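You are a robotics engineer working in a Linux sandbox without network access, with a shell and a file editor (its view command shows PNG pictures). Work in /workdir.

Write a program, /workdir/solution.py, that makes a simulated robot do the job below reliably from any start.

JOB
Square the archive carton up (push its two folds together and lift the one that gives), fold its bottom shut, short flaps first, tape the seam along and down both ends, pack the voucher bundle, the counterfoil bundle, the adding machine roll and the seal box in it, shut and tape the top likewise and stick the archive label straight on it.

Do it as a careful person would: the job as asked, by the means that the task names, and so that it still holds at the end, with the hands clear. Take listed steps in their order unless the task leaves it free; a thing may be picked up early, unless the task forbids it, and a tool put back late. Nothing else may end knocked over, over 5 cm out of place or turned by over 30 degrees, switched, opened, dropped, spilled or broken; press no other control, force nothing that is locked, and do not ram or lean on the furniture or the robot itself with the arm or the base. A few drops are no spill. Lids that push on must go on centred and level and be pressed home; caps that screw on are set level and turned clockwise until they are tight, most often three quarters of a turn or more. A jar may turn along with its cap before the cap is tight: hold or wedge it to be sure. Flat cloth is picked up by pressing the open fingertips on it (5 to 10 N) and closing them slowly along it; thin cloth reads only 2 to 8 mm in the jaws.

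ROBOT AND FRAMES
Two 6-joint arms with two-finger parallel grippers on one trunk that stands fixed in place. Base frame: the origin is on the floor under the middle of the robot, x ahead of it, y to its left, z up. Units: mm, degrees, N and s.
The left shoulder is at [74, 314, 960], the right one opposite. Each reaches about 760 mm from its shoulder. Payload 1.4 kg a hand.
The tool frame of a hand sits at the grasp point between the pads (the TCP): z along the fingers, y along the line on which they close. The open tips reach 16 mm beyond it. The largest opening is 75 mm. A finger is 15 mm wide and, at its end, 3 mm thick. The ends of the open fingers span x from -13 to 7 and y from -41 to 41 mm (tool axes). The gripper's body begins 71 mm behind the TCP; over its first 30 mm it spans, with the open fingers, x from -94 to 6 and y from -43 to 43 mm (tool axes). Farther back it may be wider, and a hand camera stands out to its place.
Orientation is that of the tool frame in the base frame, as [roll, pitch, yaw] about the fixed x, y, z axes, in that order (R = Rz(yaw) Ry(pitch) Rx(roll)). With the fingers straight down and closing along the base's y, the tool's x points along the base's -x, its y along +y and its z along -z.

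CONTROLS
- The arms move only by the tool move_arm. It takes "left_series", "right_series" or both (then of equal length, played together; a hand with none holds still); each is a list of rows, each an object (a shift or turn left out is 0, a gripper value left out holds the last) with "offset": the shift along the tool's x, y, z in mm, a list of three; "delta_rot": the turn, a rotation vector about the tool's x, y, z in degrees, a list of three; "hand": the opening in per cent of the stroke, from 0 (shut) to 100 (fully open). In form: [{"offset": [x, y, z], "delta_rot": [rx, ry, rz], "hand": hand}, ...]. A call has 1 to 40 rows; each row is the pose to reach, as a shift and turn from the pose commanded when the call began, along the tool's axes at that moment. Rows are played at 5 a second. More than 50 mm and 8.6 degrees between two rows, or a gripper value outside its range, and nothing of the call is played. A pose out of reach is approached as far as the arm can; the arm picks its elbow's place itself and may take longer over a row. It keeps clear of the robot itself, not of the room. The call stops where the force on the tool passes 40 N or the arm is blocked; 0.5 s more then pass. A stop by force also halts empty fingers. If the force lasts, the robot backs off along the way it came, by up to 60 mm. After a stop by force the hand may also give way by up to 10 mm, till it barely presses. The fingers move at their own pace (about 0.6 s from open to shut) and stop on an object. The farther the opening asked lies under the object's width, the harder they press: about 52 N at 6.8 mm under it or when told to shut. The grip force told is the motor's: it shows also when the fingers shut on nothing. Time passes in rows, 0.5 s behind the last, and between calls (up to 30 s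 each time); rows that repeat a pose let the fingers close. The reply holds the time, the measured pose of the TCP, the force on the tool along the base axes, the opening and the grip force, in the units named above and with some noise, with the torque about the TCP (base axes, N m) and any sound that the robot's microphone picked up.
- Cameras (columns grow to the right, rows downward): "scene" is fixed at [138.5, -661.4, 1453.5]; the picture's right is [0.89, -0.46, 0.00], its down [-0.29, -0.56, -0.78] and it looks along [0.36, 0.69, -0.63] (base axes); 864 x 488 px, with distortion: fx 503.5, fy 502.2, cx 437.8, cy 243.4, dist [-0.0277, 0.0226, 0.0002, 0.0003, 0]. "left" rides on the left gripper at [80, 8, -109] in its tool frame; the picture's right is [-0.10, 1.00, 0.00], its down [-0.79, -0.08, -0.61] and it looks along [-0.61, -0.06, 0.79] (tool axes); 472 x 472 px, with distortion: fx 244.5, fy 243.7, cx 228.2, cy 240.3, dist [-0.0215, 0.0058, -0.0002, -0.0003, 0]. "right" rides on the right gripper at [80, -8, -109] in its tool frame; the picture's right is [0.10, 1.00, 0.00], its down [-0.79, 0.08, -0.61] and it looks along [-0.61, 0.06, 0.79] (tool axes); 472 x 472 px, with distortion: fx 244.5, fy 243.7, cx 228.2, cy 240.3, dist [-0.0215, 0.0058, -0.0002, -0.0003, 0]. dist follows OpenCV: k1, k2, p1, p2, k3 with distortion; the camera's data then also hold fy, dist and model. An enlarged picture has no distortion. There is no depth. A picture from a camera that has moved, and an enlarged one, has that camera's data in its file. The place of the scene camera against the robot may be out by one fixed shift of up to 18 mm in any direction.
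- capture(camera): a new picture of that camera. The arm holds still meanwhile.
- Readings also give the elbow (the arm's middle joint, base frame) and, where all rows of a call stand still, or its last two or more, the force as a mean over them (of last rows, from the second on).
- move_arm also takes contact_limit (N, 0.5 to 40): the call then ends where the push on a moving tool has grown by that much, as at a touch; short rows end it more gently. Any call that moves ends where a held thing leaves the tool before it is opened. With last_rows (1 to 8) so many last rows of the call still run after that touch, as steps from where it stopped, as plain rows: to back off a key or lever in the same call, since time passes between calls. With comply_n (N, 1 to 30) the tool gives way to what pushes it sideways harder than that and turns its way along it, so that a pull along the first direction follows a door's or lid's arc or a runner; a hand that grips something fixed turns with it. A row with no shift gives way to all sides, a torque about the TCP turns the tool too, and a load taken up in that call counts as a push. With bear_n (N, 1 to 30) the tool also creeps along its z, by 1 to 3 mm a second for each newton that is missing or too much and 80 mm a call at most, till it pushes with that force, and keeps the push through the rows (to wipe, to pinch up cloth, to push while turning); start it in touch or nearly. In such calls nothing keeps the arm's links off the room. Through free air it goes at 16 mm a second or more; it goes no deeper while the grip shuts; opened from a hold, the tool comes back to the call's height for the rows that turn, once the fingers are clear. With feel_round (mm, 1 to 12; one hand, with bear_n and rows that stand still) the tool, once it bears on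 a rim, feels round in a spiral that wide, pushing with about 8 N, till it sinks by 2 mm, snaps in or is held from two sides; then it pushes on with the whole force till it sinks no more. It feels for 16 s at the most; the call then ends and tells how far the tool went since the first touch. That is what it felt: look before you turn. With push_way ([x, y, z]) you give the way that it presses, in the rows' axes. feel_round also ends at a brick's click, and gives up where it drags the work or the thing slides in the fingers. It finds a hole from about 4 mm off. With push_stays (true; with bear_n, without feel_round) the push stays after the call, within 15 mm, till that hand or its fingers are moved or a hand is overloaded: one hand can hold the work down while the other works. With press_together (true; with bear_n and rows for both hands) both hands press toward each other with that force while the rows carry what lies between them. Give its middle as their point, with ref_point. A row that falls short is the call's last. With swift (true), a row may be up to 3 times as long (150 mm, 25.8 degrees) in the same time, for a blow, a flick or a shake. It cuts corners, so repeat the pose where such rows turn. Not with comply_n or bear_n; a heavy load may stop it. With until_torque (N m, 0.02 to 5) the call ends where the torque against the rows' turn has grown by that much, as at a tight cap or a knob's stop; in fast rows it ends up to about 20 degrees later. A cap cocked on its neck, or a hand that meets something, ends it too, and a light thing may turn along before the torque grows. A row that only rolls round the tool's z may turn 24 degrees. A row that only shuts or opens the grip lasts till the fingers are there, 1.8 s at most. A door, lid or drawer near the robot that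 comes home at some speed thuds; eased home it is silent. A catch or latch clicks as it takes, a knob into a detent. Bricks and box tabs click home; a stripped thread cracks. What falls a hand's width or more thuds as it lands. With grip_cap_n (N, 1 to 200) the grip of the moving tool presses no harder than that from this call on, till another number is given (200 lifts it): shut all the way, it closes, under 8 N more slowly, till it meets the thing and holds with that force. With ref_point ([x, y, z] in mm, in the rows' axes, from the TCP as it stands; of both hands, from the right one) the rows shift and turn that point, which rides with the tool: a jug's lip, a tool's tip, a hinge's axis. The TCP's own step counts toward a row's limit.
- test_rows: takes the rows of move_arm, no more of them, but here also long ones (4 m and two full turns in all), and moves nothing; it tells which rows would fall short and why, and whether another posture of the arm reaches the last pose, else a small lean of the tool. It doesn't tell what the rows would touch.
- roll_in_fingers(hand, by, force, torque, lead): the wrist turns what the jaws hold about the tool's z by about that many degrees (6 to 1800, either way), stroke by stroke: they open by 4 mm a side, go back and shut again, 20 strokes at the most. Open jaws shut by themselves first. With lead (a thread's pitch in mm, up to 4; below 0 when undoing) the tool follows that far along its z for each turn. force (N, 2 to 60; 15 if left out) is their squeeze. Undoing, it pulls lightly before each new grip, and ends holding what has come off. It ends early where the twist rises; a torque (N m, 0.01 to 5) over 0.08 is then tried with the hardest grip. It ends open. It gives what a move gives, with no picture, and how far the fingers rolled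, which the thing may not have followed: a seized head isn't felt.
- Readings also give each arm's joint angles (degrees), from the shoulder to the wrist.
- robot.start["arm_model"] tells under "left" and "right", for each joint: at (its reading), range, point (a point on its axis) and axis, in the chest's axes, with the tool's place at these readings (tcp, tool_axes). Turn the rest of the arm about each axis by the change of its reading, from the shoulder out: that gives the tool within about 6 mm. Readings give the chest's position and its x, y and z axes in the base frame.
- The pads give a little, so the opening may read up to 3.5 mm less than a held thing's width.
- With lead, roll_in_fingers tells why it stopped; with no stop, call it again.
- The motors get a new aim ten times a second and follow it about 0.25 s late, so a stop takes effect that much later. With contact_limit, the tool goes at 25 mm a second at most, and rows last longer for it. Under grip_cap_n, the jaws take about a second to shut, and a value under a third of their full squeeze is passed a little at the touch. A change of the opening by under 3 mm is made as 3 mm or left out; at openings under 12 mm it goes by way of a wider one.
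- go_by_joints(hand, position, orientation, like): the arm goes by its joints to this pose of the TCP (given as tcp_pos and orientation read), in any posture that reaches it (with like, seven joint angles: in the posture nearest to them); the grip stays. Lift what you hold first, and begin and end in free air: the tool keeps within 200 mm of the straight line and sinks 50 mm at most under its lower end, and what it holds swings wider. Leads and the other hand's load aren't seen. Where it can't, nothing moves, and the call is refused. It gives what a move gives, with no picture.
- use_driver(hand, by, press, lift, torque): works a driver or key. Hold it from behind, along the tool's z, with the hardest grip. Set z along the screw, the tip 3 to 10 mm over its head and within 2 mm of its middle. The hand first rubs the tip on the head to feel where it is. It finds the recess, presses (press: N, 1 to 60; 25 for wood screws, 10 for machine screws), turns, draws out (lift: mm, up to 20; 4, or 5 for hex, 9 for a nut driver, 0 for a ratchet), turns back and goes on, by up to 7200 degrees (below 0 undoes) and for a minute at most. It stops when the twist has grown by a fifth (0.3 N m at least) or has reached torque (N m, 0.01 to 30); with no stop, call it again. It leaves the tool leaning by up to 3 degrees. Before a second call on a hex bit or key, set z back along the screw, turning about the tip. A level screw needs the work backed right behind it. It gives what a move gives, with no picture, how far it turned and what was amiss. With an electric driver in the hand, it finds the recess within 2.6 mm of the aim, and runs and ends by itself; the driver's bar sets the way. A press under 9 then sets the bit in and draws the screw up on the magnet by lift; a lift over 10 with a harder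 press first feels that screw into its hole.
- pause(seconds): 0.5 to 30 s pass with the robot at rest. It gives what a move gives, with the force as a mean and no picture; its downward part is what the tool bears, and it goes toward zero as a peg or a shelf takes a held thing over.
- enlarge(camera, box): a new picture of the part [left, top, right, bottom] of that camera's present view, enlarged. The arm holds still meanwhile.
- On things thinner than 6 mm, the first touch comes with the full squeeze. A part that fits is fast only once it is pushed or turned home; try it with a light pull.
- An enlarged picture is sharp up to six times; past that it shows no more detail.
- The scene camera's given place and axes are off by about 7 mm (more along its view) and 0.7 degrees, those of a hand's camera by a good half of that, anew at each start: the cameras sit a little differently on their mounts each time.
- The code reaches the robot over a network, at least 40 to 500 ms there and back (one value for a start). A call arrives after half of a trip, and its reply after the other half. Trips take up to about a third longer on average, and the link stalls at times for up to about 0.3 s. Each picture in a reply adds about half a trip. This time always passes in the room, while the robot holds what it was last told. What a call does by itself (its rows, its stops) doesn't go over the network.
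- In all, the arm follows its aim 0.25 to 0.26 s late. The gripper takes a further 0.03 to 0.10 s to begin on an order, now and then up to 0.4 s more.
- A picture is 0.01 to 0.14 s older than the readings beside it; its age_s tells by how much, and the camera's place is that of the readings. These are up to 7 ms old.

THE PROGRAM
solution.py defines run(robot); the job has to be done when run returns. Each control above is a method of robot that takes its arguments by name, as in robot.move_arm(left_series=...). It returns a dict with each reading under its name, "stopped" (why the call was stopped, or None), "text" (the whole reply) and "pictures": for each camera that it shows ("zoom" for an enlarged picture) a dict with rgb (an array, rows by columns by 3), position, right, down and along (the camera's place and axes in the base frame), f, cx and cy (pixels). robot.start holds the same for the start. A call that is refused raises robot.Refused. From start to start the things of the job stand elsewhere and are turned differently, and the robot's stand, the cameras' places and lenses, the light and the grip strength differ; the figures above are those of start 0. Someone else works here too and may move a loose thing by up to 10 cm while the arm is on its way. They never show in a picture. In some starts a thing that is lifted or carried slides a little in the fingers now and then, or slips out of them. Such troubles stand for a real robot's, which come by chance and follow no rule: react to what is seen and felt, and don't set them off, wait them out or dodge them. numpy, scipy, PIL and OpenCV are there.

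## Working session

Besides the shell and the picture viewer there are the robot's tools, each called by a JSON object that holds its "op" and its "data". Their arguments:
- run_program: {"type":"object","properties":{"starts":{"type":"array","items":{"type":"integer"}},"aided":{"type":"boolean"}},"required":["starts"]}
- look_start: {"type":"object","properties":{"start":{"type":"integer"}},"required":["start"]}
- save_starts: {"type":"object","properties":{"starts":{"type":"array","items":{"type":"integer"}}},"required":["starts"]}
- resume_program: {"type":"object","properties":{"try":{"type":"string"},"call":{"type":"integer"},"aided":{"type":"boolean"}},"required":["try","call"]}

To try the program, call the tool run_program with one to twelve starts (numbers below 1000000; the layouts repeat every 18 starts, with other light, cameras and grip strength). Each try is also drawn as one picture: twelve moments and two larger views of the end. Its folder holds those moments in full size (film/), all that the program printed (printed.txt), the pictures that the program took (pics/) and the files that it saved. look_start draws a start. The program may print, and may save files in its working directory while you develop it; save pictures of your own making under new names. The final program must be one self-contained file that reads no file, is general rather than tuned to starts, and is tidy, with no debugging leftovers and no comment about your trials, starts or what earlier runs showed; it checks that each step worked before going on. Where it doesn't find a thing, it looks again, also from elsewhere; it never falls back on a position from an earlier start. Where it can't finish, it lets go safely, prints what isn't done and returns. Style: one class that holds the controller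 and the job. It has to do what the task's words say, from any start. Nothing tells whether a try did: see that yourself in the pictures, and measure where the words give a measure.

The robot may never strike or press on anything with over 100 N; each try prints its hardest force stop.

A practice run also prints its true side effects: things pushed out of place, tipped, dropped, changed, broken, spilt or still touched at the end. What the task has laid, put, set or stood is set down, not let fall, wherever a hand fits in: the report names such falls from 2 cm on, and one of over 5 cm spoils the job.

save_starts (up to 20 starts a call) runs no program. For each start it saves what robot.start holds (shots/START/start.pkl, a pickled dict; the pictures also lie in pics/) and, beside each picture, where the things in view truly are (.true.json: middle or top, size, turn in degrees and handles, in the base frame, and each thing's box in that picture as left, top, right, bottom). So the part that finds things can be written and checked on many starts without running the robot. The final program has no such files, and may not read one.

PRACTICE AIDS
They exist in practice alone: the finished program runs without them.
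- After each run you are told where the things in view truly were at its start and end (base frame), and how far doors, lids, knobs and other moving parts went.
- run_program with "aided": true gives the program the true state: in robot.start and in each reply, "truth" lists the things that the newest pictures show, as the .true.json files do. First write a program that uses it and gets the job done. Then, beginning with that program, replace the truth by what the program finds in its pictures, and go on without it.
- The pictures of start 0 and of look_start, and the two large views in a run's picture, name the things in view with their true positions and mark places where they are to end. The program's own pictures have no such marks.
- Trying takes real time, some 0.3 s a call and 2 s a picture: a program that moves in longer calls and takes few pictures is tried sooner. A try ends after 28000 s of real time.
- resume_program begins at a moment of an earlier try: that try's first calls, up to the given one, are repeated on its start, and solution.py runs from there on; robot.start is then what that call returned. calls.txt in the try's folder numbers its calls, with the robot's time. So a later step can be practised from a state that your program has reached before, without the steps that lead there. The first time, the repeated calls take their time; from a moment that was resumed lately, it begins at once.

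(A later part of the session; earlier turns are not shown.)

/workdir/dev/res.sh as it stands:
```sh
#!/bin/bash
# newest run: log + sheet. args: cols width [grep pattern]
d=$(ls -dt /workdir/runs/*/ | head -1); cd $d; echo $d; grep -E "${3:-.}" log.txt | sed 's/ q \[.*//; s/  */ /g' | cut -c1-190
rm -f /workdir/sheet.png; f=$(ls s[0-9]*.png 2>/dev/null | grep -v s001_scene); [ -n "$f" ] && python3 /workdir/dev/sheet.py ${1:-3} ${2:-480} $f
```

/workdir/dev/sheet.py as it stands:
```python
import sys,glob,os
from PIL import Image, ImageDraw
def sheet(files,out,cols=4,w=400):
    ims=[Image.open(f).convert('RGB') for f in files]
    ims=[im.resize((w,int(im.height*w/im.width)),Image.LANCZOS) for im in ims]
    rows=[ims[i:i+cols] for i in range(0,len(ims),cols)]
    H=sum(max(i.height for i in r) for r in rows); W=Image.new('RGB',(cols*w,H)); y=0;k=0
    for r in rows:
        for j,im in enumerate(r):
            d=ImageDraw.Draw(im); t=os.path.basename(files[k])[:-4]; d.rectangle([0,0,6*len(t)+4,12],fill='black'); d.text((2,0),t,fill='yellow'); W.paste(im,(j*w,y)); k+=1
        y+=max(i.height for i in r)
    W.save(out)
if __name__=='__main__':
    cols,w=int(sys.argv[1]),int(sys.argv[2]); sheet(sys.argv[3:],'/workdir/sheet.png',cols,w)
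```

{"op": "resume_program", "data": {"try": "047_start16", "call": 96, "aided": true}}

```text
start 16: the program ran to its end; ended at 280 s after 16 calls; force stops 0; side effects: tape gun is still touched; picture: runs/049_start16/film.png
truly, at the start (base frame, mm): archive carton middle [480.0, -10.0, 752.0], turned -90.0 degrees; voucher bundle middle [394.0, 282.0, 776.0], turned -99.0 degrees; archive carton inside top [440.0, -10.0, 828.0], turned -90.0 degrees; counterfoil bundle middle [590.0, 251.0, 774.0], turned -99.0 degrees; adding machine roll middle [499.0, 310.0, 781.0], turned -99.0 degrees; seal box middle [485.0, 223.0, 777.0], turned -99.0 degrees; archive label middle [413.0, -400.0, 837.0], turned -90.0 degrees; label feeder middle [439.0, -400.0, 799.0], turned -90.0 degrees; tape board middle [495.0, -470.0, 764.0], turned -90.0 degrees; red tape gun middle [559.0, -472.0, 791.0], turned -90.0 degrees; archive carton right bottom flap middle [400.0, -195.0, 754.0], turned to -0.0 degrees (shut 90.0, open 0.0); archive carton back bottom flap middle [396.0, -160.0, 761.0], turned to 0.0 degrees (shut 90.0, open 0.0); goods board middle [495.0, 266.0, 764.0], turned -99.0 degrees; archive carton back wall middle [480.0, -160.0, 761.0], turned to 178.0 degrees (shut 90.0, open 0.0)
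truly, at the end (base frame, mm): archive carton middle [341.0, -57.0, 871.0], turned -87.0 degrees; voucher bundle middle [394.0, 282.0, 776.0], turned -99.0 degrees; archive carton inside top [418.0, -53.0, 911.0], turned -87.0 degrees; counterfoil bundle middle [590.0, 251.0, 774.0], turned -99.0 degrees; adding machine roll middle [499.0, 310.0, 781.0], turned -99.0 degrees; seal box middle [485.0, 223.0, 777.0], turned -99.0 degrees; archive label middle [413.0, -400.0, 837.0], turned -90.0 degrees; red tape gun middle [421.0, 101.0, 1008.0], turned -85.0 degrees; goods board middle [495.0, 266.0, 764.0], turned -99.0 degrees; archive carton left bottom flap middle [413.0, 17.0, 912.0], turned to 91.6 degrees (shut 90.0, open 0.0); archive carton left wall middle [413.0, 55.0, 871.0], turned to 87.7 degrees (shut 90.0, open 0.0); archive carton left top flap middle [413.0, 55.0, 792.0], turned to -0.0 degrees (shut 90.0, open 0.0); archive carton front bottom flap middle [379.0, -55.0, 917.0], turned to 90.3 degrees (shut 90.0, open 0.0); archive carton back bottom flap middle [457.0, -57.0, 917.0], turned to 90.2 degrees (shut 90.0, open 0.0); archive carton back wall middle [495.0, -56.0, 871.0], turned to 92.3 degrees (shut 90.0, open 0.0); archive carton right bottom flap middle [423.0, -130.0, 913.0], turned to 90.2 degrees (shut 90.0, open 0.0)
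truly, parts that move: archive carton right bottom flap turns from 90 (shut) to 0 (open) degrees: -0 at the start, -0 to 90.4 on the way, 90.2 at the end; archive carton back bottom flap turns from 90 (shut) to 0 (open) degrees: 0 at the start, 0 to 90.3 on the way, 90.2 at the end; archive carton back wall turns from 90 (shut) to 0 (open) degrees: 178 at the start, 92.3 to 178 on the way, 92.3 at the end; archive carton left wall turns from 90 (shut) to 0 (open) degrees: 87.7 at the start, 87.7 to 87.7 on the way, 87.7 at the end; archive carton left bottom flap turns from 90 (shut) to 0 (open) degrees: 91.7 at the start, 91.6 to 91.7 on the way, 91.6 at the end; archive carton left top flap turns from 90 (shut) to 0 (open) degrees: -0 at the start, -0 to -0 on the way, -0 at the end; archive carton front bottom flap turns from 90 (shut) to 0 (open) degrees: 90.3 at the start, 90.3 to 90.3 on the way, 90.3 at the end; archive carton front top flap turns from 90 (shut) to 0 (open) degrees: 1.4 at the start, 1.4 to 1.4 on the way, 1.4 at the end
```

```bash
cd /workdir; dev/res.sh 3 400 'roller|heard|STOP'
```

```text
/workdir/runs/049_start16/
[97 t=266] (118, 862, 38) roller [ -2.7 112.2 862.9] u [ -0.5 -36.5 -44.2] F [ 0.4 1.5 -4. ]
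[100 t=270] (119, 860, 30) roller [ -0.1 117.4 861.9] u [ 0.1 -29.1 -49.3] F [ 1.2 4.2 -3.8]
[103 t=272] (121, 860, 24) roller [ 0.1 119.1 860.2] u [ 0.2 -23.6 -52.2] F [ 0.9 3.8 -3.4]
[106 t=276] (123, 862, 17) roller [ -0.2 122.5 862.4] u [ 0. -16.9 -54.7] F [ 1.9 4.1 -4.1]
[109 t=278] (140, 858, 17) roller [ 0.6 132.2 859. ] u [ -0.2 -17.2 -54.7] F [-2.2 -4.2 -4.5]
```

View /workdir/sheet.png

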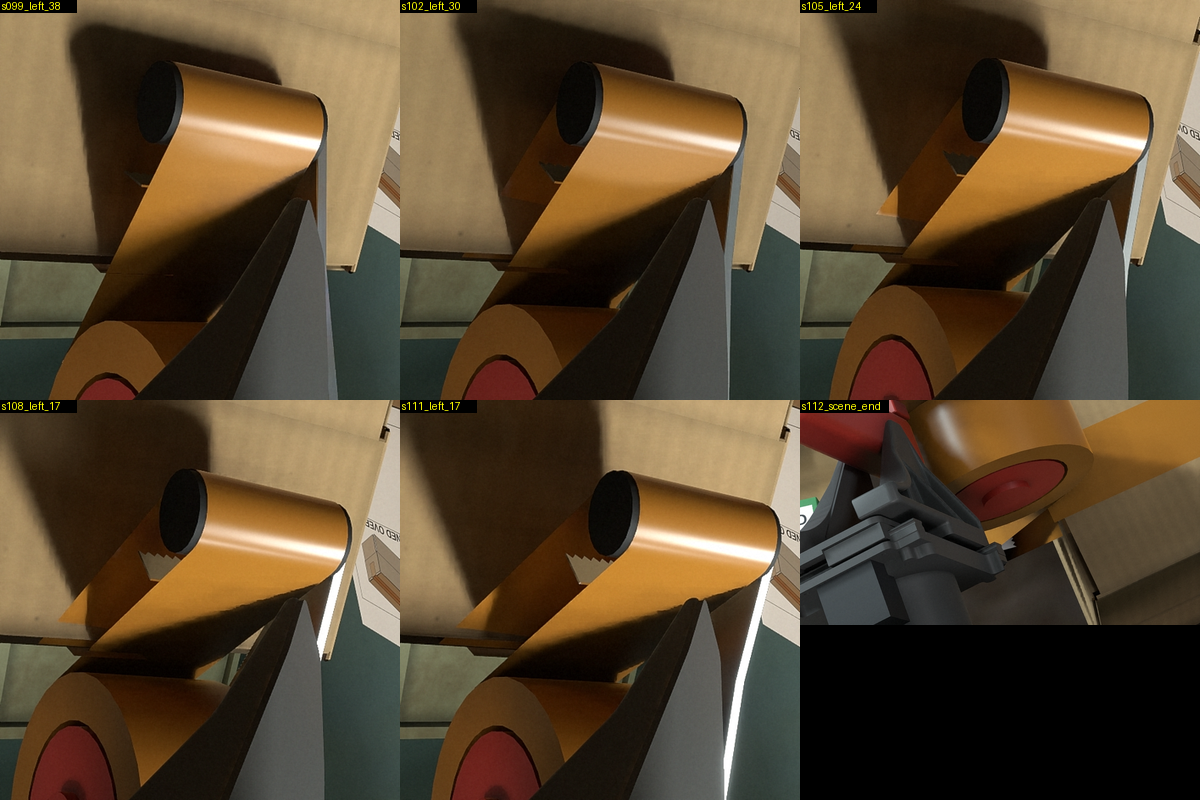

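```bash
cd /workdir; cat dev/vis.py | head -60; ls runs/00[3-9]*/s*.png | head -80 | tr '\n' ' '
```

```text
import numpy as np, cv2
from kin import *
from scipy.ndimage import map_coordinates
def unit(v):
    v=np.asarray(v,float); return v/np.linalg.norm(v)
def camT(p):
    R=np.c_[p['right'],p['down'],p['along']]; u,_,vt=np.linalg.svd(R); return T(u@vt,p['position'])
def proj(p,X):
    C=p['C']; Y=(np.asarray(X,float).reshape(-1,3)-C[:3,3])@C[:3,:3]; z=np.maximum(Y[:,2],1e-3); x=np.clip(Y[:,0]/z,-3,3); y=np.clip(Y[:,1]/z,-3,3)
    k1,k2,p1,p2,_=p.get('dist',np.zeros(5)); r=x*x+y*y; g=1+k1*r+k2*r*r
    return np.c_[p['cx']+p['f']*(x*g+2*p1*x*y+p2*(r+2*x*x)),p['cy']+p.get('fy',p['f'])*(y*g+p1*(r+2*y*y)+2*p2*x*y)]
def rays(p,uv):
    K=np.array([[p['f'],0,p['cx']],[0,p.get('fy',p['f']),p['cy']],[0,0,1.]])
    n=cv2.undistortPoints(np.asarray(uv,float).reshape(-1,1,2),K,np.asarray(p.get('dist',np.zeros(5)),float)).reshape(-1,2)
    d=np.c_[n,np.ones(len(n))]@p['C'][:3,:3].T; return d/np.linalg.norm(d,axis=1)[:,None]
def onz(p,uv,z):
    d=rays(p,uv); o=p['C'][:3,3]; return o+d*((z-o[2])/d[:,2])[:,None]
def tri(obs):
    A=np.zeros((3,3)); b=np.zeros(3)
    for p,uv in obs:
        d=rays(p,uv)[0]; P=np.eye(3)-np.outer(d,d); A+=P; b+=P@p['C'][:3,3]
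    X=np.linalg.solve(A,b); return X,[np.linalg.norm(proj(p,X)[0]-uv).round(1) for p,uv in obs]
def ortho(p,O,U,V,res=1.):
    """picture of the plane patch O + a U + b V"""
    nu,nv=int(np.linalg.norm(U)/res),int(np.linalg.norm(V)/res)
    a,b=np.meshgrid(np.arange(nu)*res,np.arange(nv)*res)
    X=np.asarray(O,float)+a[...,None]*unit(U)+b[...,None]*unit(V); uv=proj(p,X).reshape(nv,nu,2).astype(np.float32)
    return cv2.remap(p['rgb'],uv[...,0],uv[...,1],cv2.INTER_CUBIC)
def draw(p,polys,k=2,closed=True,col=(255,0,255)):
    im=cv2.resize(p['rgb'],None,fx=k,fy=k,interpolation=cv2.INTER_CUBIC)
    for P_ in polys:
        P_=np.asarray(P_,float).reshape(-1,3)
        X=np.concatenate([np.linspace(P_[i],P_[(i+1)%len(P_)],30) for i in range(len(P_))]); ok=((X-p['C'][:3,3])@p['C'][:3,2])>20
        for u in proj(p,X)[ok]:
            if abs(u).max()<2000: cv2.circle(im,(int(round(u[0]*k+(k-1)/2)),int(round(u[1]*k+(k-1)/2))),1 if len(P_)>1 else 3,col,-1)
    return im
def show(ims,cols=2,out='/workdir/sheet.png',w=None):
    if w: ims=[cv2.resize(i,(w,int(i.shape[0]*w/i.shape[1])),interpolation=cv2.INTER_AREA) for i in ims]
    H=max(i.shape[0] for i in ims); W=max(i.shape[1] for i in ims)
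    ims=[np.pad(i,((0,H-i.shape[0]),(0,W-i.shape[1]),(0,0))) for i in ims]
    while len(ims)%cols: ims.append(ims[0]*0)
    cv2.imwrite(out,np.vstack([np.hstack(ims[i:i+cols]) for i in range(0,len(ims),cols)])[:,:,::-1])
def fit_edges(views,model,x,sig,ranges=(8,4,2.5),step=6):
    """model(x): array n,2,3 of segments with the bright side on the left seen from above"""
    x=np.array(x,float); x0=x.copy(); S0=model(x); ts=[(i,t) for i,s in enumerate(S0) for t in np.linspace(.1,.9,max(2,int(np.linalg.norm(s[1]-s[0])/step)))]
    I=np.array([a for a,_ in ts]); t=np.array([b for _,b in ts])[:,None]
    def pts(x,dt=0): S=model(x); return S[I,0]*(1-t-dt)+S[I,1]*(t+dt)
    for rg in ranges:
        obs=[]
        for p in views:
            g=cv2.GaussianBlur(p['rgb'].astype(np.float32).mean(2),(0,0),.7); u=proj(p,pts(x)); d=proj(p,pts(x,.01))-u; d/=np.linalg.norm(d,axis=1)[:,None]+1e-9; n=np.c_[d[:,1],-d[:,0]]
            ok=(u[:,0]>10)&(u[:,0]<g.shape[1]-10)&(u[:,1]>10)&(u[:,1]<(g.shape[0]-10 if p['cam']=='scene' else 210))
            k=np.arange(-rg,rg+.01,.25); q=u[:,None]+n[:,None]*k[None,:,None]
            pr=map_coordinates(g,[q[...,1],q[...,0]],order=1); gr=np.gradient(pr,axis=1)*4; gr=cv2.GaussianBlur(gr,(9,1),2); b=gr.argmax(1); ok&=(gr.max(1)>10)&(b>0)&(b<len(k)-1)
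            obs.append((ok,u+n*k[b][:,None],n))
        def res(x):
            X=pts(x); return np.concatenate([((proj(p,X)-e)*n).sum(1)[ok] for p,(ok,e,n) in zip(views,obs)])
        for it in range(4):
            r=res(x); w=1/(1+(r/(rg/4))**2); J=np.array([(res(x+1e-3*e)-r)/1e-3 for e in np.eye(len(x))]).T
            x=x-np.linalg.solve((J*w[:,None]).T@J+np.diag(1/np.array(sig)**2),J.T@(w*r)+(x-x0)/np.array(sig)**2)
runs/006_start16/s002_scene.png runs/006_start16/s004_right.png runs/006_start16/s006_right.png runs/006_start16/s008_right.png runs/006_start16/s010_right.png runs/006_start16/s012_right.png runs/006_start16/s014_right.png runs/006_start16/s016_right.png runs/006_start16/s018_right.png runs/006_start16/s020_right.png runs/006_start16/s022_right.png runs/006_start16/s024_right.png runs/006_start16/s026_right.png runs/006_start16/s028_right.png runs/006_start16/s030_right.png runs/006_start16/s032_right.png runs/006_start16/s034_right.png runs/006_start16/s036_right.png runs/006_start16/s038_right.png runs/006_start16/s041_left.png runs/006_start16/s043_left.png runs/006_start16/s045_left.png runs/006_start16/s047_left.png runs/006_start16/s049_left.png runs/006_start16/s051_left.png runs/006_start16/s053_left.png runs/006_start16/s055_left.png runs/006_start16/s057_left.png runs/006_start16/s059_left.png runs/006_start16/s061_left.png runs/006_start16/s063_left.png runs/006_start16/s065_left.png runs/006_start16/s067_left.png runs/006_start16/s069_left.png runs/006_start16/s071_left.png runs/006_start16/s073_left.png runs/006_start16/s075_left.png runs/007_start16/s001_scene.png runs/007_start16/s003_scene_open0.png runs/007_start16/s005_scene_shut.png runs/007_start16/s008_scene_open1.png runs/007_start16/s010_scene_open2.png runs/007_start16/s013_right.png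 runs/007_start16/s014_right.png runs/007_start16/s016_right.png runs/007_start16/s017_right.png runs/007_start16/s019_right.png runs/007_start16/s020_right.png runs/008_start16/s001_scene.png runs/008_start16/s004_scene_open0.png runs/008_start16/s006_scene_shut.png runs/008_start16/s009_scene_open1.png runs/008_start16/s011_scene_open2.png runs/008_start16/s013_scene_gun.png runs/008_start16/s015_right.png runs/008_start16/s016_right.png runs/008_start16/s018_right.png runs/008_start16/s019_right.png runs/008_start16/s021_right.png runs/008_start16/s022_right.png runs/009_start16/s001_scene.png runs/009_start16/s004_scene_a.png runs/009_start16/s008_left.png runs/009_start16/s009_right.png runs/009_start16/s010_scene_b.png runs/009_start16/s013_scene_20.png runs/009_start16/s016_scene_50.png 
```

```bash
cd /workdir; ls; ls dev; ls runs | tail -20
```

```text
all_scenes.png
dev
pics
runs
sheet.png
shots
solution.py
start0
__pycache__
ba.py
ba2.py
base.py
cal.py
cal16.pkl
cal2.py
cal3.py
cal_16.pkl
dry.py
kin.py
res.sh
sfm.py
sheet.py
steps.py
table.py
true16.pkl
vis.py
030_start16
031_start16
032_start16
033_start16
034_start16
035_start16
036_start16
037_start16
038_start16
039_start16
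040_start16
041_start16
042_start16
043_start16
044_start16
045_start16
046_start16
047_start16
048_start16
049_start16
```

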